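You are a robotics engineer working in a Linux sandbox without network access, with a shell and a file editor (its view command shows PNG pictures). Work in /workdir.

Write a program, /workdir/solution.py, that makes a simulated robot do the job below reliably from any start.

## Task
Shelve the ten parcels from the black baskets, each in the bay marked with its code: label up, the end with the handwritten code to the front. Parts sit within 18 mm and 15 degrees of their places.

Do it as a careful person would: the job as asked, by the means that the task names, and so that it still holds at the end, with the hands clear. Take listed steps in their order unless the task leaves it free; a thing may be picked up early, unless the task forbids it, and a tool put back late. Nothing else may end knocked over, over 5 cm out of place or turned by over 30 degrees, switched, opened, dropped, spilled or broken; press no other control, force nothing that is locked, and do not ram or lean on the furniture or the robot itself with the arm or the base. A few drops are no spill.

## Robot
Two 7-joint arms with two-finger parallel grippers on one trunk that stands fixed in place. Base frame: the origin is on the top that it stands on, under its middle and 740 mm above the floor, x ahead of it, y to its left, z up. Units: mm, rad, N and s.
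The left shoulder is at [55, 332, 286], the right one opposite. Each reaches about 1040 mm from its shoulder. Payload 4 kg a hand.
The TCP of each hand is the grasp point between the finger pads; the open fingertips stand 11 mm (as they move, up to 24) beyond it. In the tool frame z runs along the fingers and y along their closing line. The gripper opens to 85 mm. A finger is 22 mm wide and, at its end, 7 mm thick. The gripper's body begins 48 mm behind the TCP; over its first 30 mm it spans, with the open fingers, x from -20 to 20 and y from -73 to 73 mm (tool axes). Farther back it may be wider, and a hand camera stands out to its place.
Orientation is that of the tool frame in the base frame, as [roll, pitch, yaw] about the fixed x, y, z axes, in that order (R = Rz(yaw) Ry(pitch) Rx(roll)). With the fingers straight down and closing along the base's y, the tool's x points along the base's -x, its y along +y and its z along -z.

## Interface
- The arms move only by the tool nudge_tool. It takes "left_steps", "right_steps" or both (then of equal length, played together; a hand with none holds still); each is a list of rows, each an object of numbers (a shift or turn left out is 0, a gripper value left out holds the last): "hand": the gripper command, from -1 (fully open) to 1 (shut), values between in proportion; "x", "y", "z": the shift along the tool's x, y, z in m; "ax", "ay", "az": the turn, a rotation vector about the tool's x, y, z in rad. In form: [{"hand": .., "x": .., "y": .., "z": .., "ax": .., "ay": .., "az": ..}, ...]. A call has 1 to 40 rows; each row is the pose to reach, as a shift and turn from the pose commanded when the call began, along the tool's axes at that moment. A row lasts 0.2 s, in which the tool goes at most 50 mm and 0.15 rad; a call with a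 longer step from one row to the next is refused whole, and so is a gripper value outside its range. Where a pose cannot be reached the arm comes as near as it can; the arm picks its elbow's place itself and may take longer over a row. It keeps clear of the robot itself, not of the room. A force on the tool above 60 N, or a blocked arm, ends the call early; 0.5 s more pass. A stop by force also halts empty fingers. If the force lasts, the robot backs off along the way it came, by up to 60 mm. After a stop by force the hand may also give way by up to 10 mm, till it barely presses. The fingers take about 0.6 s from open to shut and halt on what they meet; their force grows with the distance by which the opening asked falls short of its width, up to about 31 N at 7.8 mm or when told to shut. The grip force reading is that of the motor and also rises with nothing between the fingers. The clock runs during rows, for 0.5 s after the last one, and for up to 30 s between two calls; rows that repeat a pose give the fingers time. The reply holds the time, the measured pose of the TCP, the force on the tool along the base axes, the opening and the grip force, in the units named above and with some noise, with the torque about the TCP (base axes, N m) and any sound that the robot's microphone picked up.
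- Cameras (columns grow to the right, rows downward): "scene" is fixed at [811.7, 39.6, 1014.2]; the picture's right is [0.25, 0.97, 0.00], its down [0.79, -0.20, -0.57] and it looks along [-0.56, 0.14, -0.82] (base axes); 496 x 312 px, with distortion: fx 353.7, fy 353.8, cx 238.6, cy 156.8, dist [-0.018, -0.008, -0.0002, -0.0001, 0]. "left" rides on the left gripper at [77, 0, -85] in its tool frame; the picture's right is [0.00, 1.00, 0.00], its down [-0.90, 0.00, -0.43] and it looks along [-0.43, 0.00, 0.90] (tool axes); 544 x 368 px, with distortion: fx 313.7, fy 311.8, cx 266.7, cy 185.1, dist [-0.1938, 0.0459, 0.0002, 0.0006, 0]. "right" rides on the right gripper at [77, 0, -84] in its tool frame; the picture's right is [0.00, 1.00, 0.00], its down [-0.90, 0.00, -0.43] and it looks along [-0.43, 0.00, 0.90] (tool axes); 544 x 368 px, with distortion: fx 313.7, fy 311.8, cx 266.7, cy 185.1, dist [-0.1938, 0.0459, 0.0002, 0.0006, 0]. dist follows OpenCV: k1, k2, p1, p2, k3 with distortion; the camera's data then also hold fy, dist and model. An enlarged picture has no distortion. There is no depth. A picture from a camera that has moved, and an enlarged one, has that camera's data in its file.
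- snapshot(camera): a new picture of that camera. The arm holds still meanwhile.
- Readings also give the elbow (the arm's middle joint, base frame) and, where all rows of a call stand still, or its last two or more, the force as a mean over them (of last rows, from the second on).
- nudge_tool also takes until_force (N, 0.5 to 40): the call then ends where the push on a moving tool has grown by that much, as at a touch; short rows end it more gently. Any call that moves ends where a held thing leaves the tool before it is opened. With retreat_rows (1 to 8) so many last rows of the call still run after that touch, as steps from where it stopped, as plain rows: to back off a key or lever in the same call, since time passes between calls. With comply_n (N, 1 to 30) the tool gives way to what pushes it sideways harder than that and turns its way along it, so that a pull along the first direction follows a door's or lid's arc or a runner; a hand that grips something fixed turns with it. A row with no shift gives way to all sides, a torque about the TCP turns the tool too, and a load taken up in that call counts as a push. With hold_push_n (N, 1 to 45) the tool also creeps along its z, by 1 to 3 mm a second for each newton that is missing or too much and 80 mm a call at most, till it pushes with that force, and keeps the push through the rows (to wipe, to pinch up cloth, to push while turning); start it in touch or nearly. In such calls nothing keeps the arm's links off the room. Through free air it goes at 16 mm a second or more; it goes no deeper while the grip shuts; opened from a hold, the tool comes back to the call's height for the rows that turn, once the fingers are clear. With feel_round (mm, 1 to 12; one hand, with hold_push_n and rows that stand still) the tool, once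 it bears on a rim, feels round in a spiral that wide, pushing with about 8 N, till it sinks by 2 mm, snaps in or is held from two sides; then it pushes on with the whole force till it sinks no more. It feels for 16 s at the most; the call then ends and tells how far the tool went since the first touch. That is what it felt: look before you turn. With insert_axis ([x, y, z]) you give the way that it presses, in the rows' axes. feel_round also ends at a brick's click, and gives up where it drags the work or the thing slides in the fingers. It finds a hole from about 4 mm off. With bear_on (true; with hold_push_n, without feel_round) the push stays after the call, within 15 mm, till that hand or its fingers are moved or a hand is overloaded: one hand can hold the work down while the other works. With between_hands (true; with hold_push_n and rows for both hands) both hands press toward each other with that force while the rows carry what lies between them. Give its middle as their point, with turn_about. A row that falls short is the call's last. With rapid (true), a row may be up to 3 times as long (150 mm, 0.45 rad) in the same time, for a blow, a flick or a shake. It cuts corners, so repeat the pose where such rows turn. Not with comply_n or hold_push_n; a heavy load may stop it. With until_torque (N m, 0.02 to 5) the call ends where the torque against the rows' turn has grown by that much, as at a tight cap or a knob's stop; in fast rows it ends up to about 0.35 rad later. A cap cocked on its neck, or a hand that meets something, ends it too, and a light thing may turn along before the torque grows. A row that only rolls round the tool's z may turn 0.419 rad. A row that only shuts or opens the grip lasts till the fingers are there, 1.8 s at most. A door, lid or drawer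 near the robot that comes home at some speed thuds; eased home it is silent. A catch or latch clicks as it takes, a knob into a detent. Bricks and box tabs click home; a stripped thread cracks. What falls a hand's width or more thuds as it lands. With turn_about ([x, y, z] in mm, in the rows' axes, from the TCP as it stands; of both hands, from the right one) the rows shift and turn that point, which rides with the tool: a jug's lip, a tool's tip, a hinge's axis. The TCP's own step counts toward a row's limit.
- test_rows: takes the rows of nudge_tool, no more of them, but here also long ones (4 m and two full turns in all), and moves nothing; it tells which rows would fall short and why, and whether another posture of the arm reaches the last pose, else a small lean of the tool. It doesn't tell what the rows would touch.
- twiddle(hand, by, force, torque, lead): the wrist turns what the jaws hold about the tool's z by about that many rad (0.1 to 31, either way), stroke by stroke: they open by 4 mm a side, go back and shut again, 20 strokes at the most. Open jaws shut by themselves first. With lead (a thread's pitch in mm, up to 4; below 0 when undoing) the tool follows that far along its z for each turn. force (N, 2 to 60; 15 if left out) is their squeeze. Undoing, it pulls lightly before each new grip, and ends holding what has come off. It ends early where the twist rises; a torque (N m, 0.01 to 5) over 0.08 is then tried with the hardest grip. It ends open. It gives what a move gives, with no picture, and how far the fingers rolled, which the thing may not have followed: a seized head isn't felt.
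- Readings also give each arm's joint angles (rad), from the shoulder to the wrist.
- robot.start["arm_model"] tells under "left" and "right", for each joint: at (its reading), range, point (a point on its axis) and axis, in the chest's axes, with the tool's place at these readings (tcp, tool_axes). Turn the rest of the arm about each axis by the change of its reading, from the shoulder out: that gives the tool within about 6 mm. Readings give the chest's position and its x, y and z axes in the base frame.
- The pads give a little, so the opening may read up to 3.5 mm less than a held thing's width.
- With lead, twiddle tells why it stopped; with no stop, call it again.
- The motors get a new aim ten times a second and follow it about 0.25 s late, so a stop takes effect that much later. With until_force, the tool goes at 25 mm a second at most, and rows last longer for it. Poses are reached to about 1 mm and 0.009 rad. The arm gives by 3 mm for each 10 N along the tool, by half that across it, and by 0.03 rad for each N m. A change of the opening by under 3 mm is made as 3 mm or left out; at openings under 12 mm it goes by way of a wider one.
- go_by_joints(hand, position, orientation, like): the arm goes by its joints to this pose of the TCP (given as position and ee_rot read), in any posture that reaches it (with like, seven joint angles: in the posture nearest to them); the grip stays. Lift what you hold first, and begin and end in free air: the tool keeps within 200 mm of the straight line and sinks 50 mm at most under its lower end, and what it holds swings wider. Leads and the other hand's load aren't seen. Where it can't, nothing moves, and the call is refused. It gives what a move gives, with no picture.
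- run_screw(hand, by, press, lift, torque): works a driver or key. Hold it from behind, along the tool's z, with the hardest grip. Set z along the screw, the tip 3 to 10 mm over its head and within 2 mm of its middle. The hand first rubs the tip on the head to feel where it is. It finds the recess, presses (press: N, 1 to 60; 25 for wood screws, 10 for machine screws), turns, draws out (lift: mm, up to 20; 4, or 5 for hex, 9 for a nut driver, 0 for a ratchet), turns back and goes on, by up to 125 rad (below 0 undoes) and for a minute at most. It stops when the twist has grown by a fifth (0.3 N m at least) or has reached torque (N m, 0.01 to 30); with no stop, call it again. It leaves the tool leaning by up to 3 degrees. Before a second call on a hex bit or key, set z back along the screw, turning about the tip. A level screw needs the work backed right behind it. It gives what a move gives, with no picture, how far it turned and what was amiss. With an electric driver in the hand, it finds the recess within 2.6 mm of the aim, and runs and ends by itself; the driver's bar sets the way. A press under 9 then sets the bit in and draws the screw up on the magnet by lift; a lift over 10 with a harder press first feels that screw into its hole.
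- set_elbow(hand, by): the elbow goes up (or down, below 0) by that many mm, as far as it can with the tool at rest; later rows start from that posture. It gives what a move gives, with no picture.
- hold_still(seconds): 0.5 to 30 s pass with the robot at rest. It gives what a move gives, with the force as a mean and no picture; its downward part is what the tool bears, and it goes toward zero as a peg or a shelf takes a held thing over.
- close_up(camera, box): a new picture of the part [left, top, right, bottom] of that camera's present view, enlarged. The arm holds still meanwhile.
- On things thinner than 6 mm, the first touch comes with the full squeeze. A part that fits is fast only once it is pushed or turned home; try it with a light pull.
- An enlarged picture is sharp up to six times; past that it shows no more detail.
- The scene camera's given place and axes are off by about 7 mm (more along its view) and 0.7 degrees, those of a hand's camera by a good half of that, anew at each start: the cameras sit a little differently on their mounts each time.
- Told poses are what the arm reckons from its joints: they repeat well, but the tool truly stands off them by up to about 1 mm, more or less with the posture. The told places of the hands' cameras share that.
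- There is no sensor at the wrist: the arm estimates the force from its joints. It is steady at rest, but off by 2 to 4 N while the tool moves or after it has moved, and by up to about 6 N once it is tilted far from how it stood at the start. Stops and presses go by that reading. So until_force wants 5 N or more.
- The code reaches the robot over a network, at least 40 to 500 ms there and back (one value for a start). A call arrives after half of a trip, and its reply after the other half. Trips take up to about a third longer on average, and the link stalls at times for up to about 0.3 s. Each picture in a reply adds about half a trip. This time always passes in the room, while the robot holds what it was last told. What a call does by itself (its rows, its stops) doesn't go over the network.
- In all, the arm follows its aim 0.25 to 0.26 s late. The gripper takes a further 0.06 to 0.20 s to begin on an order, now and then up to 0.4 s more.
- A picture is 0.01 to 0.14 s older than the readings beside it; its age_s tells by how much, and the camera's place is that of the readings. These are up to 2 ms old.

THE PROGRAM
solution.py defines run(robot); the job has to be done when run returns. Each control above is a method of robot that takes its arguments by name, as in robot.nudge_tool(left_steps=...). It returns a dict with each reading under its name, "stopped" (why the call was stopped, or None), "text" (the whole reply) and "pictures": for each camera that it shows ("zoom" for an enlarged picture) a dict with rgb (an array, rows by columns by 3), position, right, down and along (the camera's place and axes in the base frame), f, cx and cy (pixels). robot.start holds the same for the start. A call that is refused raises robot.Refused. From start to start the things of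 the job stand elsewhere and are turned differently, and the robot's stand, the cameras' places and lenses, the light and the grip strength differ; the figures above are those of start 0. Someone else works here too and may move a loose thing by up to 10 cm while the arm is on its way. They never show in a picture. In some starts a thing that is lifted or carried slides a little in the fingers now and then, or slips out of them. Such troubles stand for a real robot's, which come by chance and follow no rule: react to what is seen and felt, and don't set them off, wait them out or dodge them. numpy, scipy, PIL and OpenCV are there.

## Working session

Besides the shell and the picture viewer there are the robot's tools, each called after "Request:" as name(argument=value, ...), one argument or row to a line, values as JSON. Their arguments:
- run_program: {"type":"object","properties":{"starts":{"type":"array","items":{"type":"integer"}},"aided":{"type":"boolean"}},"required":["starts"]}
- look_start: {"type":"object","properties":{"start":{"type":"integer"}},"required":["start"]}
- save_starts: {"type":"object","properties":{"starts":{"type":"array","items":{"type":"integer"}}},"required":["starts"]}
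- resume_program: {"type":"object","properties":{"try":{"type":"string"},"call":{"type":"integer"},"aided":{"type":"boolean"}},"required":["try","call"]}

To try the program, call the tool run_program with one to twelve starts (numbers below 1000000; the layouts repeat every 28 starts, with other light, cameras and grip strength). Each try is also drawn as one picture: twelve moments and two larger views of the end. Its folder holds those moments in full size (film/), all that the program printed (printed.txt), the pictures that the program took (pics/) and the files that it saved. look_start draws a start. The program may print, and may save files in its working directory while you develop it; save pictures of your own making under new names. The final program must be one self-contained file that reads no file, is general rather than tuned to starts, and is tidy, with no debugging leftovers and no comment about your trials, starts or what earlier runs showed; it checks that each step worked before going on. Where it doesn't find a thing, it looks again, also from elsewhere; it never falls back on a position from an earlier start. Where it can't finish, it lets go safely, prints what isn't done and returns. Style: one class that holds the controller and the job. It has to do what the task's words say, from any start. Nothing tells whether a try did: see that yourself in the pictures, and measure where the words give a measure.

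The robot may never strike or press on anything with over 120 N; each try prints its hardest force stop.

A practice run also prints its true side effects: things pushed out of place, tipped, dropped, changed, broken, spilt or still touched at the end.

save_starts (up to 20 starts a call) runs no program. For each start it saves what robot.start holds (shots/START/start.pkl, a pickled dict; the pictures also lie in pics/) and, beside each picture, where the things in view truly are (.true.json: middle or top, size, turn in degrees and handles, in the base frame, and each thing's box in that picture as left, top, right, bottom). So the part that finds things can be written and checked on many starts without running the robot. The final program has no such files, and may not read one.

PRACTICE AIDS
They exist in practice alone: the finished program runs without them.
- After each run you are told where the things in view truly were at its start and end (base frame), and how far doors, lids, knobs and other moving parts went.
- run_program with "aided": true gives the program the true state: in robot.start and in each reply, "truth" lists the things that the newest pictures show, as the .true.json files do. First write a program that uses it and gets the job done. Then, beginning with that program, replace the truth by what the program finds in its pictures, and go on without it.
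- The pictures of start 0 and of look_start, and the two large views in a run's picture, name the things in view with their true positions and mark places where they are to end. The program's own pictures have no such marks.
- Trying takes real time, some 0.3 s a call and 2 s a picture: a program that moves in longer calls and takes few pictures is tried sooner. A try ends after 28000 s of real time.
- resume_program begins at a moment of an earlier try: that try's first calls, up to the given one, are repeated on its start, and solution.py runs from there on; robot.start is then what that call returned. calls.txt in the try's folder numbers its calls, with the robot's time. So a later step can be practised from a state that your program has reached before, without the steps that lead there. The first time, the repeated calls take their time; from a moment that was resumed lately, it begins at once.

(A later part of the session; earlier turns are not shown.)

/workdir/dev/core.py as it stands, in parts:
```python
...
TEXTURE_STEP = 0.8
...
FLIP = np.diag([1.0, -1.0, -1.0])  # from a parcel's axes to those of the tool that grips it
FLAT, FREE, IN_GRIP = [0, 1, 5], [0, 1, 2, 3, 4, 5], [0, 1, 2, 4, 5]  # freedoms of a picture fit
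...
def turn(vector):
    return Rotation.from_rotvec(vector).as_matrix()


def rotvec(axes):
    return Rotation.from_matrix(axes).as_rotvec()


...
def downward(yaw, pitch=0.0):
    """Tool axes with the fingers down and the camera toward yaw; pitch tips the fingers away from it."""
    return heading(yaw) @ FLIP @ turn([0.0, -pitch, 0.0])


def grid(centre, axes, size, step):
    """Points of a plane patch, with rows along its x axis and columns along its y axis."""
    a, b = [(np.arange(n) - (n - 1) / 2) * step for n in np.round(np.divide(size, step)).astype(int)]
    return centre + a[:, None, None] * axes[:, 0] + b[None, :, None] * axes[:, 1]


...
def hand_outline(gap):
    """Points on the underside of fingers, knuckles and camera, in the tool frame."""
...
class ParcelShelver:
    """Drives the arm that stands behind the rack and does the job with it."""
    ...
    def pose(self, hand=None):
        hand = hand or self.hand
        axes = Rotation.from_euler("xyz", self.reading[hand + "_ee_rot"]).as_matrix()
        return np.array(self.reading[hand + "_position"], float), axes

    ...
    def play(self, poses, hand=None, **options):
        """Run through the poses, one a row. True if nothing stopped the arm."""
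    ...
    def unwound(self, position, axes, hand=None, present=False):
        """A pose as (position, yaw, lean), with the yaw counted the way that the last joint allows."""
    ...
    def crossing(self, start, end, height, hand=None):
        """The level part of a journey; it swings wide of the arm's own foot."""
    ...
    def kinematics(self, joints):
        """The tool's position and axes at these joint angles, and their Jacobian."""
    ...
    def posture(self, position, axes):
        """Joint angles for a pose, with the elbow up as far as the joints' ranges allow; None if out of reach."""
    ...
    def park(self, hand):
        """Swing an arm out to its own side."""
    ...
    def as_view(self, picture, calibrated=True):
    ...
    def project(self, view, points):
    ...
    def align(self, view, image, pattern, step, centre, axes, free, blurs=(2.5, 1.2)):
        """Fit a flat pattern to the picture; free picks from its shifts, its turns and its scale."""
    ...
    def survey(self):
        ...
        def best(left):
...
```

```bash
cd /workdir && for r in runs/006_start0 runs/006_start9 runs/008_start11; do echo $r; grep -B1 go_by_joints $r/calls.txt; done; cat > dev/e5.py <<'E'

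def run(robot):
    job=ParcelShelver(robot);job.hand='right';job.park('left');f=open('trace.txt','w')
    def show(tag):
        r=job.reading;print(tag,round(r['t'],1),r['right_position'],r['right_elbow'],np.round(r['right_joint angles'],2).tolist(),r['stopped'] or '',file=f,flush=True)
    def up():
        job.reading=robot.set_elbow(hand='right',by=300);show('   elbow')
    def gbj(p,yaw):
        p=np.array(p,float);q=job.posture(p,downward(yaw))
        try:
            job.reading=robot.go_by_joints(hand='right',position=p.tolist(),like=q.tolist(),orientation=Rotation.from_matrix(downward(yaw)).as_euler('xyz').tolist())
        except robot.Refused as e: print('ref',e,file=f)
        show('gbj '+str(q.round(2).tolist()))
    import time
    W=[((100,-750,260),0),((220,-420,260),0),((230,-350,260),0),((380,50,260),3.0),((220,-270,260),0),((300,-750,260),-3.0),((220,-200,260),0),((130,-10,260),1.57),((100,-800,260),0)]
    for p,yaw in W:
        t=time.time();gbj(p,yaw);print('real',round(time.time()-t,1),file=f)
    for p,yaw in W[1:]:
        p=np.array(p,float)
        s,e=job.unwound(*job.pose(),present=True),job.unwound(p,downward(yaw))
        _,poses=job.crossing(s,e,260)
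        n=int(np.ceil(len(poses)/8))
        for k in range(n):
            job.play(poses[k*len(poses)//n:(k+1)*len(poses)//n]);show('seg');up()
    print(job.reading['text'],file=f)
E
cat dev/core.py dev/e5.py > solution.py
```

```text
runs/006_start0
1 13.5 s go_by_joints
2 13.6 s snapshot
3 17.4 s go_by_joints
--
5 17.8 s close_up
6 20.4 s go_by_joints
--
8 20.9 s close_up
9 33.0 s go_by_joints
--
11 33.5 s close_up
12 38.0 s go_by_joints
--
14 38.4 s close_up
15 44.3 s go_by_joints
--
17 44.7 s close_up
18 46.4 s go_by_joints
--
20 46.8 s close_up
21 49.0 s go_by_joints
--
23 49.7 s close_up
24 53.2 s go_by_joints
--
26 53.6 s close_up
27 59.9 s go_by_joints
--
29 60.3 s close_up
30 73.5 s go_by_joints
--
32 73.9 s close_up
33 88.7 s go_by_joints
--
35 89.0 s close_up
36 91.5 s go_by_joints
--
38 91.8 s close_up
39 102.5 s go_by_joints
--
41 102.8 s close_up
42 110.2 s go_by_joints
runs/006_start9
1 13.4 s go_by_joints
2 13.5 s snapshot
3 28.4 s go_by_joints
--
5 28.5 s close_up
6 31.0 s go_by_joints
--
8 31.1 s close_up
9 41.0 s go_by_joints
--
11 41.1 s close_up
12 48.7 s go_by_joints
--
14 48.8 s close_up
15 54.1 s go_by_joints
--
17 54.2 s close_up
18 56.4 s go_by_joints
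--
20 56.5 s close_up
21 58.5 s go_by_joints
--
23 58.7 s close_up
24 62.8 s go_by_joints
--
26 62.9 s close_up
27 69.5 s go_by_joints
--
29 69.6 s close_up
30 82.8 s go_by_joints
--
32 82.9 s close_up
33 91.4 s go_by_joints
--
35 91.5 s close_up
36 93.6 s go_by_joints
--
38 93.7 s close_up
39 105.3 s go_by_joints
--
41 105.4 s close_up
42 109.8 s go_by_joints
runs/008_start11
28 42.4 s nudge_tool
29 51.7 s go_by_joints
```

Request:
run_program(
  starts=[9],
)

```text
start 9: the program ran to its end; ended at 149 s after 68 calls; force stops 0; side effects: none; picture: runs/012_start9/film.png
truly, at the start (base frame, mm): coded parcel middle [315.0, -768.0, 35.0], turned 100.0 degrees; coded parcel middle [305.0, -675.0, 28.0], turned -85.0 degrees; coded parcel middle [196.0, -741.0, 39.0], turned -169.0 degrees; coded parcel middle [90.0, -801.0, 32.0], turned -78.0 degrees; coded parcel middle [76.0, -709.0, 27.0], turned 96.0 degrees; coded parcel middle [365.0, -21.0, 37.0], turned 67.0 degrees; coded parcel middle [387.0, 80.0, 33.0], turned 98.0 degrees; coded parcel middle [266.0, -11.0, 30.0], turned -172.0 degrees; coded parcel middle [172.0, -66.0, 36.0], turned 108.0 degrees; coded parcel middle [158.0, 34.0, 26.0], turned -82.0 degrees; sorting basket middle [195.0, -739.0, 17.0], turned 98.0 degrees; sorting basket middle [281.0, 11.0, 17.0], turned 102.0 degrees
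truly, at the end (base frame, mm): coded parcel middle [315.0, -768.0, 35.0], turned 100.0 degrees; coded parcel middle [305.0, -675.0, 28.0], turned -85.0 degrees; coded parcel middle [196.0, -741.0, 39.0], turned -169.0 degrees; coded parcel middle [90.0, -801.0, 32.0], turned -78.0 degrees; coded parcel middle [76.0, -709.0, 27.0], turned 96.0 degrees; coded parcel middle [365.0, -21.0, 37.0], turned 67.0 degrees; coded parcel middle [387.0, 80.0, 33.0], turned 98.0 degrees; coded parcel middle [266.0, -11.0, 30.0], turned -172.0 degrees; coded parcel middle [172.0, -66.0, 36.0], turned 108.0 degrees; coded parcel middle [158.0, 34.0, 26.0], turned -82.0 degrees; sorting basket middle [195.0, -739.0, 17.0], turned 98.0 degrees
```

```bash
cd /workdir && cat runs/012_start9/trace.txt | cut -c1-200
```

```text
gbj [-1.48, 0.31, -0.0, 1.64, 0.0, 1.19, 1.48] 16.1 [99.6, -750.0, 260.4] [68.9, -458.9, 685.8] [-1.46, 0.31, 0.02, 1.64, -0.01, 1.19, 1.49] 
real 5.7
gbj [-0.52, -0.25, -0.0, 2.23, 0.0, 1.17, 0.52] 19.7 [220.1, -419.7, 260.3] [-35.1, -282.9, 692.9] [-0.51, -0.25, 0.01, 2.23, 0.0, 1.17, 0.52] 
real 2.4
gbj [-0.13, -0.29, -0.0, 2.25, 0.0, 1.18, 0.13] 21.6 [230.2, -350.2, 260.1] [-59.0, -320.9, 689.0] [-0.12, -0.29, 0.0, 2.25, 0.0, 1.18, 0.13] 
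real 1.0
gbj [0.87, 0.48, -0.0, 1.38, 0.0, 1.28, 2.13] 28.2 [380.2, 50.4, 259.7] [189.1, -181.8, 657.9] [0.88, 0.48, 0.02, 1.37, -0.01, 1.29, 2.14] 
real 4.0
gbj [0.35, -0.29, -0.0, 2.25, 0.0, 1.18, -0.35] 36.1 [220.2, -270.2, 259.8] [-52.0, -371.9, 689.0] [0.31, -0.29, -0.03, 2.25, -0.01, 1.18, -0.33] 
real 4.6
gbj [-1.05, 0.45, 0.0, 1.42, 0.0, 1.26, -1.95] 41.5 [299.4, -750.3, 260.0] [151.0, -489.9, 663.8] [-1.02, 0.45, 0.06, 1.42, -0.03, 1.27, -1.92] 
real 3.3
gbj [0.67, -0.19, -0.0, 2.19, 0.0, 1.15, -0.67] 46.5 [219.5, -200.1, 259.8] [-2.3, -380.9, 698.9] [0.63, -0.19, -0.04, 2.19, -0.0, 1.15, -0.67] 
real 3.1
gbj [1.35, 0.1, -0.0, 1.91, 0.0, 1.13, 0.22] 49.8 [129.6, -10.2, 259.9] [76.1, -288.1, 703.9] [1.32, 0.11, -0.04, 1.91, 0.01, 1.13, 0.2] 
real 1.9
gbj [-1.49, 0.43, -0.0, 1.47, 0.0, 1.25, 1.49] 59.6 [99.8, -800.4, 259.8] [72.0, -502.9, 669.0] [-1.47, 0.42, 0.03, 1.47, -0.01, 1.25, 1.5] 
real 5.7
seg 61.3 [155.1, -625.3, 260.3] [62.1, -356.2, 706.1] [-1.3, 0.06, -0.04, 1.96, 0.0, 1.12, 1.26] 
   elbow 62.2 [155.3, -625.7, 260.2] [62.0, -358.1, 705.8] [-1.3, 0.06, -0.04, 1.95, 0.0, 1.12, 1.26] 
seg 64.1 [219.8, -419.1, 259.8] [1.0, -229.1, 689.7] [-1.09, -0.28, -0.42, 2.22, -0.12, 1.18, 0.74] 
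   elbow 65.0 [219.9, -419.8, 259.7] [1.0, -229.1, 689.7] [-1.09, -0.27, -0.41, 2.22, -0.12, 1.18, 0.74] 
seg 66.3 [229.8, -350.0, 259.7] [-24.0, -198.1, 676.9] [-1.05, -0.37, -0.59, 2.24, -0.22, 1.23, 0.56] 
   elbow 67.5 [229.4, -350.2, 259.8] [-37.0, -227.1, 681.8] [-0.86, -0.34, -0.48, 2.24, -0.17, 1.21, 0.46] 
seg 69.6 [266.6, -253.7, 260.3] [-18.1, -286.0, 697.0] [-0.59, -0.2, -0.75, 2.14, -0.15, 1.16, 0.63] 
   elbow 71.7 [266.2, -253.8, 260.0] [-4.9, -338.9, 702.1] [0.05, -0.15, -0.25, 2.15, -0.04, 1.14, 0.44] 
seg 73.6 [304.3, -149.6, 259.9] [86.1, -329.0, 706.0] [0.25, 0.07, -0.41, 1.96, 0.04, 1.12, 0.83] 
   elbow 74.5 [304.0, -150.1, 260.0] [85.1, -329.8, 706.1] [0.25, 0.06, -0.41, 1.96, 0.03, 1.12, 0.83] 
seg 76.4 [343.8, -46.1, 260.0] [184.0, -288.8, 686.2] [0.37, 0.32, -0.56, 1.68, 0.18, 1.19, 1.31] 
   elbow 78.4 [343.8, -46.5, 260.2] [138.8, -251.8, 691.9] [0.83, 0.27, 0.06, 1.7, -0.02, 1.18, 1.52] 
seg 80.3 [380.4, 50.6, 259.8] [201.9, -193.0, 658.0] [0.79, 0.49, -0.12, 1.37, 0.05, 1.28, 2.09] 
   elbow 81.2 [380.4, 50.3, 260.2] [202.0, -194.1, 657.8] [0.79, 0.49, -0.12, 1.37, 0.05, 1.28, 2.09] 
seg 83.1 [341.4, -26.9, 260.6] [143.0, -242.1, 688.9] [0.86, 0.29, 0.05, 1.67, -0.01, 1.18, 1.48] 
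   elbow 84.0 [341.4, -26.6, 260.4] [143.2, -241.0, 688.9] [0.86, 0.29, 0.05, 1.67, -0.01, 1.18, 1.48] 
seg 85.9 [300.0, -109.7, 260.6] [89.9, -301.9, 705.0] [0.88, 0.09, 0.16, 1.92, -0.02, 1.13, 0.78] 
   elbow 86.8 [300.4, -110.3, 260.0] [89.9, -301.9, 705.0] [0.88, 0.09, 0.15, 1.92, -0.02, 1.12, 0.78] 
seg 88.7 [258.4, -192.7, 260.3] [33.1, -365.9, 704.1] [0.8, -0.11, 0.18, 2.12, 0.02, 1.13, 0.09] 
   elbow 89.6 [258.7, -192.5, 260.2] [34.0, -365.1, 703.8] [0.8, -0.11, 0.18, 2.12, 0.02, 1.13, 0.09] 
seg 91.5 [219.3, -270.6, 260.4] [-38.0, -412.1, 687.0] [0.66, -0.31, 0.22, 2.26, 0.07, 1.18, -0.48] 
   elbow 92.4 [219.4, -270.3, 260.5] [-37.1, -412.0, 687.0] [0.66, -0.31, 0.21, 2.26, 0.07, 1.18, -0.48] 
seg 94.3 [238.6, -386.2, 260.2] [-52.0, -381.1, 688.1] [0.38, -0.3, 0.5, 2.23, 0.15, 1.18, -0.68] 
   elbow 95.9 [238.5, -385.8, 260.0] [-45.8, -332.8, 692.7] [-0.02, -0.26, 0.21, 2.23, 0.06, 1.17, -0.52] 
seg 97.9 [259.4, -510.6, 260.6] [40.0, -331.1, 706.0] [-0.27, -0.05, 0.45, 2.06, 0.02, 1.12, -0.79] 
   elbow 98.7 [259.6, -509.9, 260.8] [39.0, -330.1, 705.9] [-0.27, -0.05, 0.45, 2.07, 0.02, 1.12, -0.79] 
seg 100.7 [279.7, -634.8, 260.8] [148.0, -379.0, 695.1] [-0.44, 0.23, 0.63, 1.79, -0.15, 1.17, -1.16] 
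   elbow 101.5 [280.6, -634.9, 260.6] [148.0, -379.0, 695.1] [-0.44, 0.23, 0.63, 1.79, -0.15, 1.17, -1.16] 
seg 103.5 [299.4, -750.2, 260.3] [234.1, -452.0, 649.1] [-0.58, 0.52, 0.77, 1.45, -0.36, 1.32, -1.63] 
   elbow 105.5 [299.8, -749.5, 260.4] [157.0, -483.9, 665.1] [-0.98, 0.45, 0.11, 1.43, -0.04, 1.26, -1.91] 
seg 107.5 [280.6, -616.9, 261.0] [98.0, -392.0, 700.2] [-0.95, 0.17, -0.04, 1.82, 0.01, 1.13, -1.37] 
   elbow 108.3 [280.6, -617.4, 260.6] [97.9, -393.1, 700.0] [-0.95, 0.18, -0.04, 1.82, 0.0, 1.14, -1.37] 
seg 110.3 [259.3, -473.7, 260.6] [30.2, -305.1, 704.9] [-0.82, -0.09, -0.18, 2.1, -0.02, 1.13, -0.84] 
   elbow 111.2 [259.3, -474.5, 260.7] [29.8, -306.0, 705.0] [-0.82, -0.09, -0.17, 2.1, -0.02, 1.13, -0.84] 
seg 113.1 [260.0, -332.0, 259.7] [-23.0, -281.0, 695.1] [-0.6, -0.22, -0.45, 2.19, -0.1, 1.16, -0.52] 
   elbow 114.0 [260.0, -332.5, 259.6] [-23.0, -281.0, 695.1] [-0.6, -0.22, -0.45, 2.19, -0.1, 1.16, -0.52] 
seg 115.9 [220.2, -199.6, 260.6] [-53.8, -300.0, 689.9] [-0.32, -0.27, -0.74, 2.17, -0.2, 1.18, -0.32] 
   elbow 117.2 [220.2, -199.7, 260.5] [-38.1, -331.0, 695.0] [-0.06, -0.23, -0.57, 2.17, -0.13, 1.16, -0.44] 
seg 119.2 [179.1, -111.8, 260.6] [15.1, -346.0, 704.1] [0.18, -0.1, -0.79, 2.08, -0.08, 1.13, -0.2] 
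   elbow 120.0 [178.8, -112.0, 260.4] [14.0, -346.1, 704.0] [0.18, -0.1, -0.79, 2.08, -0.08, 1.13, -0.2] 
seg 122.3 [129.7, -9.6, 259.7] [142.1, -293.9, 697.3] [0.5, 0.23, -1.01, 1.88, 0.22, 1.16, -0.02] 
   elbow 123.9 [129.9, -9.9, 259.9] [109.0, -291.9, 701.9] [0.77, 0.16, -0.67, 1.89, 0.11, 1.14, 0.09] 
seg 125.9 [126.4, -100.3, 259.4] [24.0, -364.0, 703.9] [0.63, -0.11, -0.58, 2.1, -0.06, 1.13, 0.21] 
   elbow 126.7 [126.4, -100.0, 259.3] [25.0, -363.0, 704.1] [0.63, -0.11, -0.58, 2.1, -0.06, 1.13, 0.21] 
seg 128.7 [145.0, -150.0, 259.9] [-16.0, -389.1, 696.2] [0.6, -0.22, -0.4, 2.19, -0.1, 1.16, 0.25] 
   elbow 129.6 [145.0, -149.8, 260.1] [-16.0, -389.1, 695.2] [0.6, -0.22, -0.4, 2.19, -0.1, 1.16, 0.25] 
seg 131.7 [231.5, -226.3, 259.6] [-14.8, -369.0, 698.1] [0.42, -0.2, -0.1, 2.19, -0.02, 1.16, 0.5] 
   elbow 132.5 [231.2, -225.9, 259.7] [-14.8, -369.0, 698.1] [0.42, -0.2, -0.1, 2.19, -0.02, 1.16, 0.5] 
seg 134.7 [178.1, -491.6, 260.2] [-75.9, -341.9, 683.9] [0.04, -0.34, 0.71, 2.22, 0.23, 1.19, 1.35] 
   elbow 135.9 [178.7, -491.0, 260.0] [-59.1, -320.9, 689.0] [-0.13, -0.3, 0.61, 2.22, 0.18, 1.17, 1.44] 
seg 137.8 [116.5, -522.3, 259.6] [-78.9, -303.1, 682.0] [-0.24, -0.35, 0.75, 2.22, 0.26, 1.2, 1.46] 
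   elbow 139.0 [116.8, -522.3, 259.6] [-49.9, -284.2, 688.9] [-0.45, -0.3, 0.62, 2.22, 0.19, 1.17, 1.58] 
seg 141.1 [107.1, -599.1, 260.1] [34.9, -325.0, 706.2] [-0.49, -0.07, 0.87, 2.07, 0.06, 1.12, 1.73] 
   elbow 141.9 [107.3, -598.8, 260.1] [34.0, -324.0, 706.1] [-0.49, -0.07, 0.87, 2.07, 0.06, 1.12, 1.73] 
seg 143.9 [103.7, -695.7, 259.7] [141.8, -410.0, 691.1] [-0.7, 0.26, 0.95, 1.82, -0.23, 1.18, 1.93] 
   elbow 145.3 [103.9, -695.7, 260.1] [107.8, -409.0, 696.0] [-0.96, 0.21, 0.61, 1.81, -0.13, 1.16, 1.81] 
seg 147.5 [99.5, -799.8, 259.8] [143.0, -503.0, 660.0] [-1.09, 0.46, 0.62, 1.48, -0.28, 1.28, 1.74] 
   elbow 148.7 [99.5, -799.9, 259.7] [120.0, -502.0, 665.1] [-1.2, 0.44, 0.44, 1.48, -0.19, 1.26, 1.66] 
t: 148.7
left_position: [199.6, 649.8, 390.0]
left_ee_rot: [3.142, 0.0, -1.232]
left_ft_force: [0.3, -0.8, 0.6]
left_wrist_torque: [0.1, 0.07, 0.18]
left_finger_gap: 85.3
left_finger_force: 0.0
left_joint angles: [-0.031, 0.161, 1.351, 1.534, -0.157, 1.573, 2.611]
left_elbow: [133.1, 343.0, 700.2]
right_position: [99.5, -799.9, 259.7]
right_ee_rot: [-3.14, 0.0, 0.003]
right_ft_force: [-0.3, 1.8, 1.7]
right_wrist_torque: [-0.25, -0.18, 0.07]
right_finger_gap: 85.3
right_finger_force: 0.0
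right_joint angles: [-1.204, 0.44, 0.435, 1.48, -0.19, 1.265, 1.663]
right_elbow: [120.0, -502.0, 665.1]
right hand out of reach, approached as far as the arm can: row 1
chest position: [-0.1, 0.2, 285.8]
chest axes: [[1.0, 0.0, 0.0], [0.0, 1.0, 0.0], [0.0, 0.0, 1.0]]
```

```bash
cd /workdir && cat > tmp/ik.py <<'E'
import sys,pickle,json;sys.path.insert(0,'dev')
from core import *
def follow(j,q,poses,W=np.ones(7),k=0,rest=None):
    out=[]
    for p,a in poses:
        for it in range(4):
            P,A,J=j.kinematics(q)
            e=np.r_[p-P,300*rotvec(a@A.T)]/(4-it)
            Jw=J/W
            q=q+np.linalg.pinv(Jw)@e/W
        out.append(q)
    return np.array(out)
if __name__=='__main__':
  for r,h in (('011_start9','right'),('011_start0','left')):
    st,C=pickle.load(open(f'runs/{r}/calls.pkl','rb'));j=ParcelShelver(SimpleNamespace(start=st));j.hand=h
    for name,kw,rep in C[:140]:
        if name!='nudge_tool':continue
        rows=kw.get(h+'_steps',[])
        if len(rows)>14 and not rep['stopped'] and 'until_force' not in kw:
            q=np.array(j.reading[h+'_joint angles']);P,A,_=j.kinematics(q)
            poses=[(P+A@np.array([w['x'],w['y'],w['z']])*1000,A@turn([w['ax'],w['ay'],w['az']])) for w in rows]
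            print(q.round(2)[:3],np.round(rep[h+'_joint angles'],2)[:3],follow(j,q,poses)[-1].round(2)[:3])
        j.reading=rep
E
python3 tmp/ik.py
```

```text
[-1.23  0.07  0.05] [-1.09 -0.01 -0.08] [-1.13 -0.01 -0.12]
[-0.88  0.37  0.  ] [-1.87  0.42 -0.48] [-1.87  0.42 -0.48]
[-1.87  0.42 -0.48] [-0.38  0.64 -0.62] [-0.39  0.64 -0.65]
[-0.35  0.94 -0.44] [-0.43 -0.04 -0.98] [-0.47 -0.04 -1.02]
[ 0.31  0.51 -0.62] [ 1.13  0.22 -0.22] [ 1.12  0.22 -0.23]
[ 1.13  0.22 -0.22] [ 0.39 -0.62  1.3 ] [ 0.41 -0.65  1.3 ]
[ 0.79 -0.86  1.88] [ 1.24 -0.65  2.61] [ 1.24 -0.65  2.61]
[ 1.3  -0.76  2.69] [ 0.74 -0.39  1.31] [ 0.73 -0.37  1.32]
[ 0.69 -0.42  1.13] [ 1.66 -0.4   2.49] [ 1.66 -0.39  2.49]
[ 1.87 -0.69  2.75] [ 2.22 -0.26  1.8 ] [ 2.22 -0.27  1.8 ]
[ 2.76 -0.56  2.1 ] [ 0.95 -0.68  1.2 ] [ 0.96 -0.72  1.17]
[-1.11  0.08  0.49] [-0.58 -0.21 -0.02] [-0.6  -0.21 -0.03]
[-0.4   0.23  0.07] [-1.8   0.18 -0.48] [-1.25  0.15  0.15]
[-1.8   0.18 -0.48] [-0.18  0.7  -0.83] [-0.18  0.71 -0.83]
[ 0.06  1.02 -0.67] [ 0.09  0.56 -1.25] [ 0.09  0.57 -1.25]
[ 0.29  0.8  -1.01] [ 1.    0.55 -0.5 ] [ 1.01  0.55 -0.49]
[ 1.    0.55 -0.5 ] [-0.29 -0.05  0.87] [-0.26 -0.06  0.89]
[-0.92  0.61  0.65] [ 0.21 -0.28  0.42] [ 0.23 -0.28  0.42]
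[-0.52  0.76  0.6 ] [1.13 0.43 0.64] [1.11 0.43 0.6 ]
[1.13 0.41 0.62] [0.31 0.67 1.26] [0.31 0.66 1.25]
[0.01 0.92 1.21] [ 0.75 -0.33  1.03] [ 0.77 -0.33  1.03]
[ 1.26 -1.41  1.48] [ 0.85 -0.15  0.07] [ 1.11 -0.17  0.28]
[ 1.27  0.78 -0.05] [ 0.92  0.07 -0.05] [ 0.92  0.07 -0.04]
```

```bash
cd /workdir && cat > tmp/lay2.py <<'E'
import sys,pickle,json;sys.path.insert(0,'dev')
from core import *
for i in range(28):
    st=pickle.load(open(f'shots/{i}/start.pkl','rb'));T=json.load(open(f'shots/{i}/pics/000_scene.true.json'))['things']
    P=[t for t in T if 'parcel' in t['name']];o=[]
    for k,t in enumerate(P):
        c=np.array(t['centre']);a=downward(np.radians(t['yaw']-90));pts=hand_outline(70)@a.T+c
        d=np.linalg.norm(pts[:,:2],axis=1).min()
        if d<90:o.append((k,c[:2].tolist(),t['yaw']-90,round(d)))
    print(i,len(P),np.round(st['arm_model']['left']['point'][0]),np.round(st['arm_model']['right']['point'][0]),o)
E
python3 tmp/lay2.py; python3 - <<'E'
import pickle,numpy as np,cv2
st,C=pickle.load(open('/workdir/runs/011_start9/calls.pkl','rb'))
ims=[list(C[i-1][2]['pictures'].values())[0]['rgb'] for i in (30,32,35,44)]
cv2.imwrite('/workdir/tmp/m.png',np.vstack([np.hstack(ims[:2]),np.hstack(ims[2:])])[...,::-1])
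E
```

```text
0 10 [  60.  330. -128.] [  60. -330. -128.] []
1 10 [  60.  330. -128.] [  60. -330. -128.] []
2 10 [  60.  330. -128.] [  60. -330. -128.] []
3 10 [  60.  330. -128.] [  60. -330. -128.] []
4 10 [  60.  330. -128.] [  60. -330. -128.] []
5 10 [  60.  330. -128.] [  60. -330. -128.] [(8, [150.0, -23.0], 9.0, 90), (9, [138.0, 69.0], -178.0, 60)]
6 10 [  60.  330. -128.] [  60. -330. -128.] []
7 10 [  60.  330. -128.] [  60. -330. -128.] []
8 10 [  60.  330. -128.] [  60. -330. -128.] []
9 10 [  60.  330. -128.] [  60. -330. -128.] [(9, [158.0, 34.0], -172.0, 65)]
10 10 [  60.  330. -128.] [  60. -330. -128.] [(9, [155.0, 62.0], -189.0, 79)]
11 10 [  60.  330. -128.] [  60. -330. -128.] []
12 10 [  60.  330. -128.] [  60. -330. -128.] []
13 10 [  60.  330. -128.] [  60. -330. -128.] []
14 10 [  60.  330. -128.] [  60. -330. -128.] [(9, [135.0, 70.0], -173.0, 55)]
15 10 [  60.  330. -128.] [  60. -330. -128.] [(9, [146.0, 48.0], -183.0, 57)]
16 10 [  60.  330. -128.] [  60. -330. -128.] []
17 10 [  60.  330. -128.] [  60. -330. -128.] []
18 10 [  60.  330. -128.] [  60. -330. -128.] []
19 10 [  60.  330. -128.] [  60. -330. -128.] []
20 10 [  60.  330. -128.] [  60. -330. -128.] []
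21 10 [  60.  330. -128.] [  60. -330. -128.] [(8, [142.0, -13.0], 5.0, 82), (9, [138.0, 80.0], -182.0, 73)]
22 10 [  60.  330. -128.] [  60. -330. -128.] []
23 10 [  60.  330. -128.] [  60. -330. -128.] []
24 10 [  60.  330. -128.] [  60. -330. -128.] []
25 10 [  60.  330. -128.] [  60. -330. -128.] [(9, [155.0, 87.0], -182.0, 89)]
26 10 [  60.  330. -128.] [  60. -330. -128.] []
27 10 [  60.  330. -128.] [  60. -330. -128.] [(9, [147.0, 45.0], -177.0, 54)]
```

View /workdir/tmp/m.png

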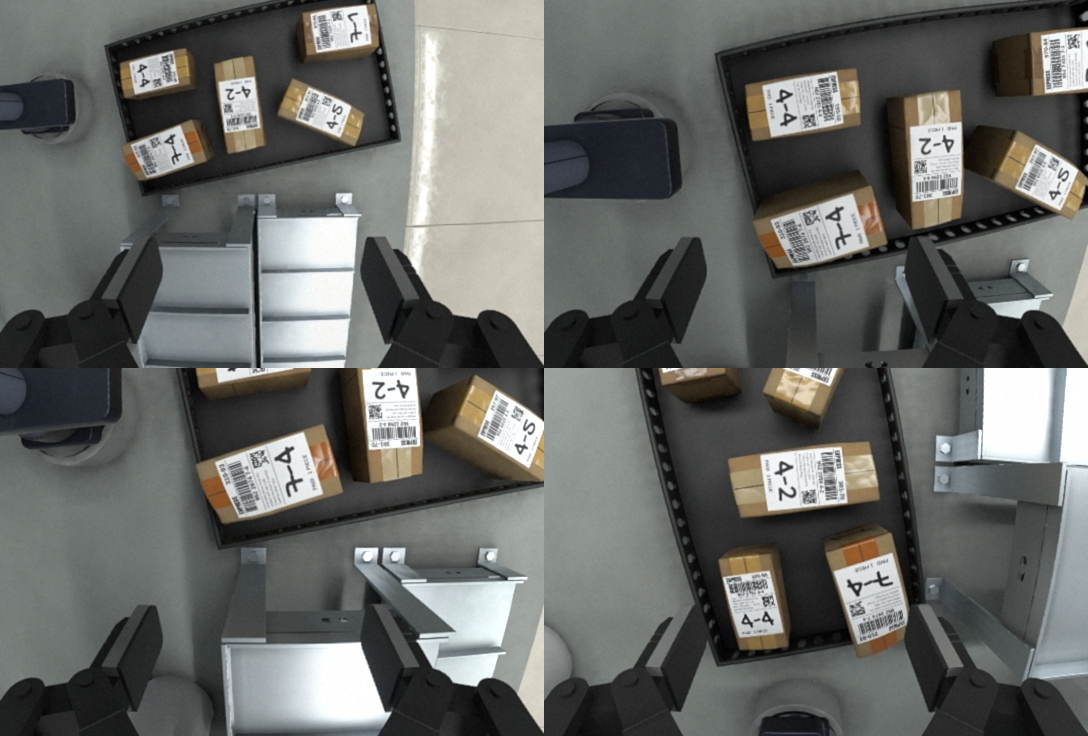

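```bash
cd /workdir && python3 - <<'E'
import sys,pickle,json;sys.path.insert(0,'dev')
from core import *
st,C=pickle.load(open('/workdir/runs/011_start9/calls.pkl','rb'))
j=ParcelShelver(SimpleNamespace(start=st));j.mount=np.array([2.1,-2.4,-9,-.2/57,.3/57,.1/57])
V=[j.as_view(list(C[i-1][2]['pictures'].values())[0]) for i in (30,32,35,44)]
def tri(obs):
    f=optimize.least_squares(lambda p:np.concatenate([j.project(V[k],p[None])[0]-uv for k,uv in obs]),[0,0,60.]);return f.x.round(),f.fun.round(1)
print(tri([(0,(72,82)),(1,(131,121))]))
print(tri([(0,(73,123)),(1,(134,196)),(2,(116,49))]))
print(tri([(0,(22,105)),(1,(47,160))]))
E
```

```text
(array([71., 25., 87.]), array([ 0.2, -0.2, -0.1,  0.1]))
(array([ 76., -24., 101.]), array([-2.1,  0.1,  1. , -0.6,  0.2,  0.4]))
(array([ 13.,   2., 104.]), array([ 1.1, -0.3, -0.6,  0.2]))
```

```bash
cd /workdir && cat > dev/replay.py <<'E'
import pickle,numpy as np
class Refused(Exception): pass
class End(Exception): pass
class Replay:
    Refused=Refused
    def __init__(s,run):
        s.start,s.calls=pickle.load(open(f'/workdir/runs/{run}/calls.pkl','rb'));s.i=0
    def __getattr__(s,name):
        def call(**kw):
            if s.i>=len(s.calls) or s.calls[s.i][0]!=name: raise End(f'{s.i} {name}')
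            r=s.calls[s.i][2];s.i+=1
            if isinstance(r,tuple): raise Refused(*r)
            return r
        return call
E
cat > tmp/s1.py <<'E'
import sys,pickle,json;sys.path.insert(0,'dev')
from core import *
from replay import *
out=[]
for run in ('011_start0','011_start9'):
    R=Replay(run);j=ParcelShelver(R);j.survey()
    log=[];f=j.fit_label
    def spy(parcel,view,free,pose=None,blurs=(4,2.5,1.2)):
        log.append((free==IN_GRIP,parcel.texture,parcel.label_width,view,pose or (parcel.centre,parcel.axes),j.pose()));return f(parcel,view,free,pose,blurs)
    j.fit_label=spy;j.survey=lambda:None
    try:j.run()
    except End as e:print(e)
    out.append((j.mount,[p.texture for p in j.parcels],log))
pickle.dump(out,open('tmp/fits.pkl','wb'));print([len(o[2]) for o in out])
E
time python3 tmp/s1.py
```

```text
Stopped: a parcel was lost on the way
[54, 8]
real	0m32.731s
user	0m31.741s
sys	0m1.663s
```

```bash
cd /workdir && cat > tmp/s2.py <<'E'
import sys,pickle,json,time;sys.path.insert(0,'dev')
from core import *
def ink(patch):
    paper=cv2.morphologyEx(patch,cv2.MORPH_CLOSE,np.ones((9,9),np.uint8))
    return (patch+10)/(cv2.GaussianBlur(paper,(0,0),1)+10)
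class J(ParcelShelver):
    inky=False
    def sample(s,view,image,points,step=None):
        v,i=super().sample(view,image,points,step)
        return (ink(v) if s.inky else v),i
D=pickle.load(open('tmp/fits.pkl','rb'))
ims=[]
for mount,textures,log in D:
    j=J(SimpleNamespace(start={}));j.mount=mount;j.inky=True
    for grip,tex,w,view,pose,(P,A) in log[:30]:
        m=4;t=ink(tex)[m:-m,m:-m].copy()
        if not grip:
            fit=j.align(view,view.paper,t,TEXTURE_STEP,*pose,FLAT,(4,2.5,1.2))
            others=[j.align(view,view.paper,ink(x)[m:-m,m:-m].copy(),TEXTURE_STEP,*pose,FLAT+[6],(2.5,1.2)).score for x in textures if x is not tex]
            print('flat',round(fit.score,2),round(max(others),2),(fit.centre-pose[0]).round(1));continue
        t0=time.time();best=(-1,)
        img=cv2.GaussianBlur(view.paper,(0,0),1.2)
        for pitch in np.radians(np.arange(-48,49,8)):
            ax=A@FLIP@turn([0,pitch,0])
            for h in np.arange(-10,36,4.):
                c=P+ax[:,2]*h
                strip=j.sample(view,img,grid(c,ax,(t.shape[0]*.8+80,t.shape[1]*.8+4),.8))[0]
                s=cv2.matchTemplate(cv2.GaussianBlur(strip,(0,0),1.2),cv2.GaussianBlur(t,(0,0),1.2),cv2.TM_CCOEFF_NORMED)
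                k=np.array(np.unravel_index(s.argmax(),s.shape))
                if s.max()>best[0]:best=(s.max(),c+ax[:,:2]@((k-(np.array(s.shape)-1)/2)*.8),ax)
        fit=j.align(view,view.paper,t,TEXTURE_STEP,best[1],best[2],FREE,(2,1.2))
        print('GRIP',round(float(best[0]),2),round(fit.score,2),((fit.centre-P)@A).round(1),((pose[0]-P)@A).round(1),np.degrees(rotvec(FLIP@A.T@fit.axes)).round(1),round(time.time()-t0,2))
        ims.append(np.hstack([cv2.resize(x,(100,150)) for x in (t,j.sample(view,view.paper,grid(fit.centre,fit.axes,np.array(t.shape)*.8,.8),.8)[0])]))
cv2.imwrite('tmp/m.png',np.clip(np.vstack([np.hstack(ims[:7]),np.hstack(ims[-7:])])*220,0,255))
E
python3 tmp/s2.py
```

```text
flat 0.99 0.88 [-0.4  0.   0. ]
GRIP 0.93 0.98 [-1.2 -0.3 -2.9] [ 0. -0. -4.] [ 0.5  1.5 -0.3] 0.23
GRIP 0.95 0.99 [-1.4  0.4 -2.5] [-2.1 -0.3 -1.7] [ 1.3  1.7 -0.3] 0.23
flat 0.98 0.88 [ 1.4 -0.5  0. ]
flat 0.98 0.84 [-0.5 -0.1  0. ]
GRIP 0.89 0.98 [-0.5  0.2 -8.6] [-0.  -0.  -9.4] [-0.8  0.1  0.4] 0.27
GRIP 0.89 0.97 [-0.7  0.3 -8. ] [-1.1  0.1 -7.9] [-0.8  0.2  0.5] 0.27
flat 0.98 0.83 [ 1.9 -0.2  0. ]
flat 0.98 0.89 [-0.3  0.1  0. ]
GRIP 0.91 0.98 [-3.   0.4 -5. ] [ 0.  -0.  -7.8] [0.4 2.8 0.1] 0.24
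GRIP 0.9 0.98 [-2.8  0.1 -5. ] [-3.5  0.2 -4.2] [0.6 3.  0.1] 0.24
flat 0.98 0.9 [ 2.6 -0.5  0. ]
flat 0.99 0.87 [-0.  -0.2  0. ]
GRIP 0.91 0.98 [-3.7  0.1 -5.3] [-0.  -0.  -8.4] [0.6 1.7 0.3] 0.25
GRIP 0.91 0.98 [-3.2 -0.4 -5.2] [-3.8  0.  -5.1] [ 0.9  1.6 -0.1] 0.25
flat 0.98 0.88 [ 3.1 -0.2  0. ]
flat 0.98 0.89 [ 0.  -0.1  0. ]
GRIP 0.88 0.98 [-3.7  0.2 -4.9] [-0.   0.  -8.2] [0.1 2.  0.8] 0.24
GRIP 0.87 0.98 [-3.9  0.9 -4.7] [-4.1  0.2 -4.4] [0.2 2.3 0.8] 0.23
flat 0.98 0.87 [ 4.5 -0.6  0. ]
flat 0.99 0.9 [0.1 0.1 0. ]
GRIP 0.87 0.98 [-0.6  0.2 -7.7] [ 0.  -0.  -8.9] [-0.5  0.8  0.2] 0.26
GRIP 0.89 0.99 [-1.  -0.  -7.8] [-0.9  0.2 -7.4] [-0.5  0.9  0.2] 0.26
flat 0.98 0.9 [1.8 0.3 0. ]
flat 0.99 0.91 [-0.5  0.4  0. ]
GRIP 0.92 0.98 [-4.2 -0.3 -4.2] [-0.   0.  -8.5] [ 0.8  2.8 -0.2] 0.24
flat 0.99 0.86 [-0.3  0.4  0. ]
GRIP 0.92 0.99 [-2.  -0.  -6.5] [ 0.  -0.  -9.2] [-0.3  0.9  0.6] 0.26
GRIP 0.92 0.99 [-1.8  0.2 -6.9] [-2.8 -0.1 -5.7] [-0.2  0.9  0.6] 0.27
flat 0.99 0.87 [ 2.6 -0.   0. ]
flat 0.98 0.89 [0.4 1.6 0. ]
flat 0.99 0.87 [-0.6  0.8  0. ]
GRIP 0.92 0.97 [-2.   0.3 -7.1] [ 0.  -0.  -8.1] [-0.3  1.3  0.3] 0.24
GRIP 0.94 0.98 [-1.9 -0.3 -6.9] [-2.9  0.3 -6. ] [-0.1  1.5  0.4] 0.23
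flat 0.99 0.88 [ 1.2 -0.1  0. ]
flat 0.99 0.87 [-1.1  0.4  0. ]
GRIP 0.93 0.98 [-1.1 -1.2 -7.1] [ 0.  -0.  -7.8] [ 0.8  0.6 -1. ] 0.22
GRIP 0.92 0.98 [-1.8 -1.  -0. ] [-2.5 -1.3 -5.6] [ 1.2  0.6 -2.4] 0.22[ WARN:0@8.908] global loadsave.cpp:1063 imwrite_ Unsupported depth image for selected encoder is fallbacked to CV_8U.
```

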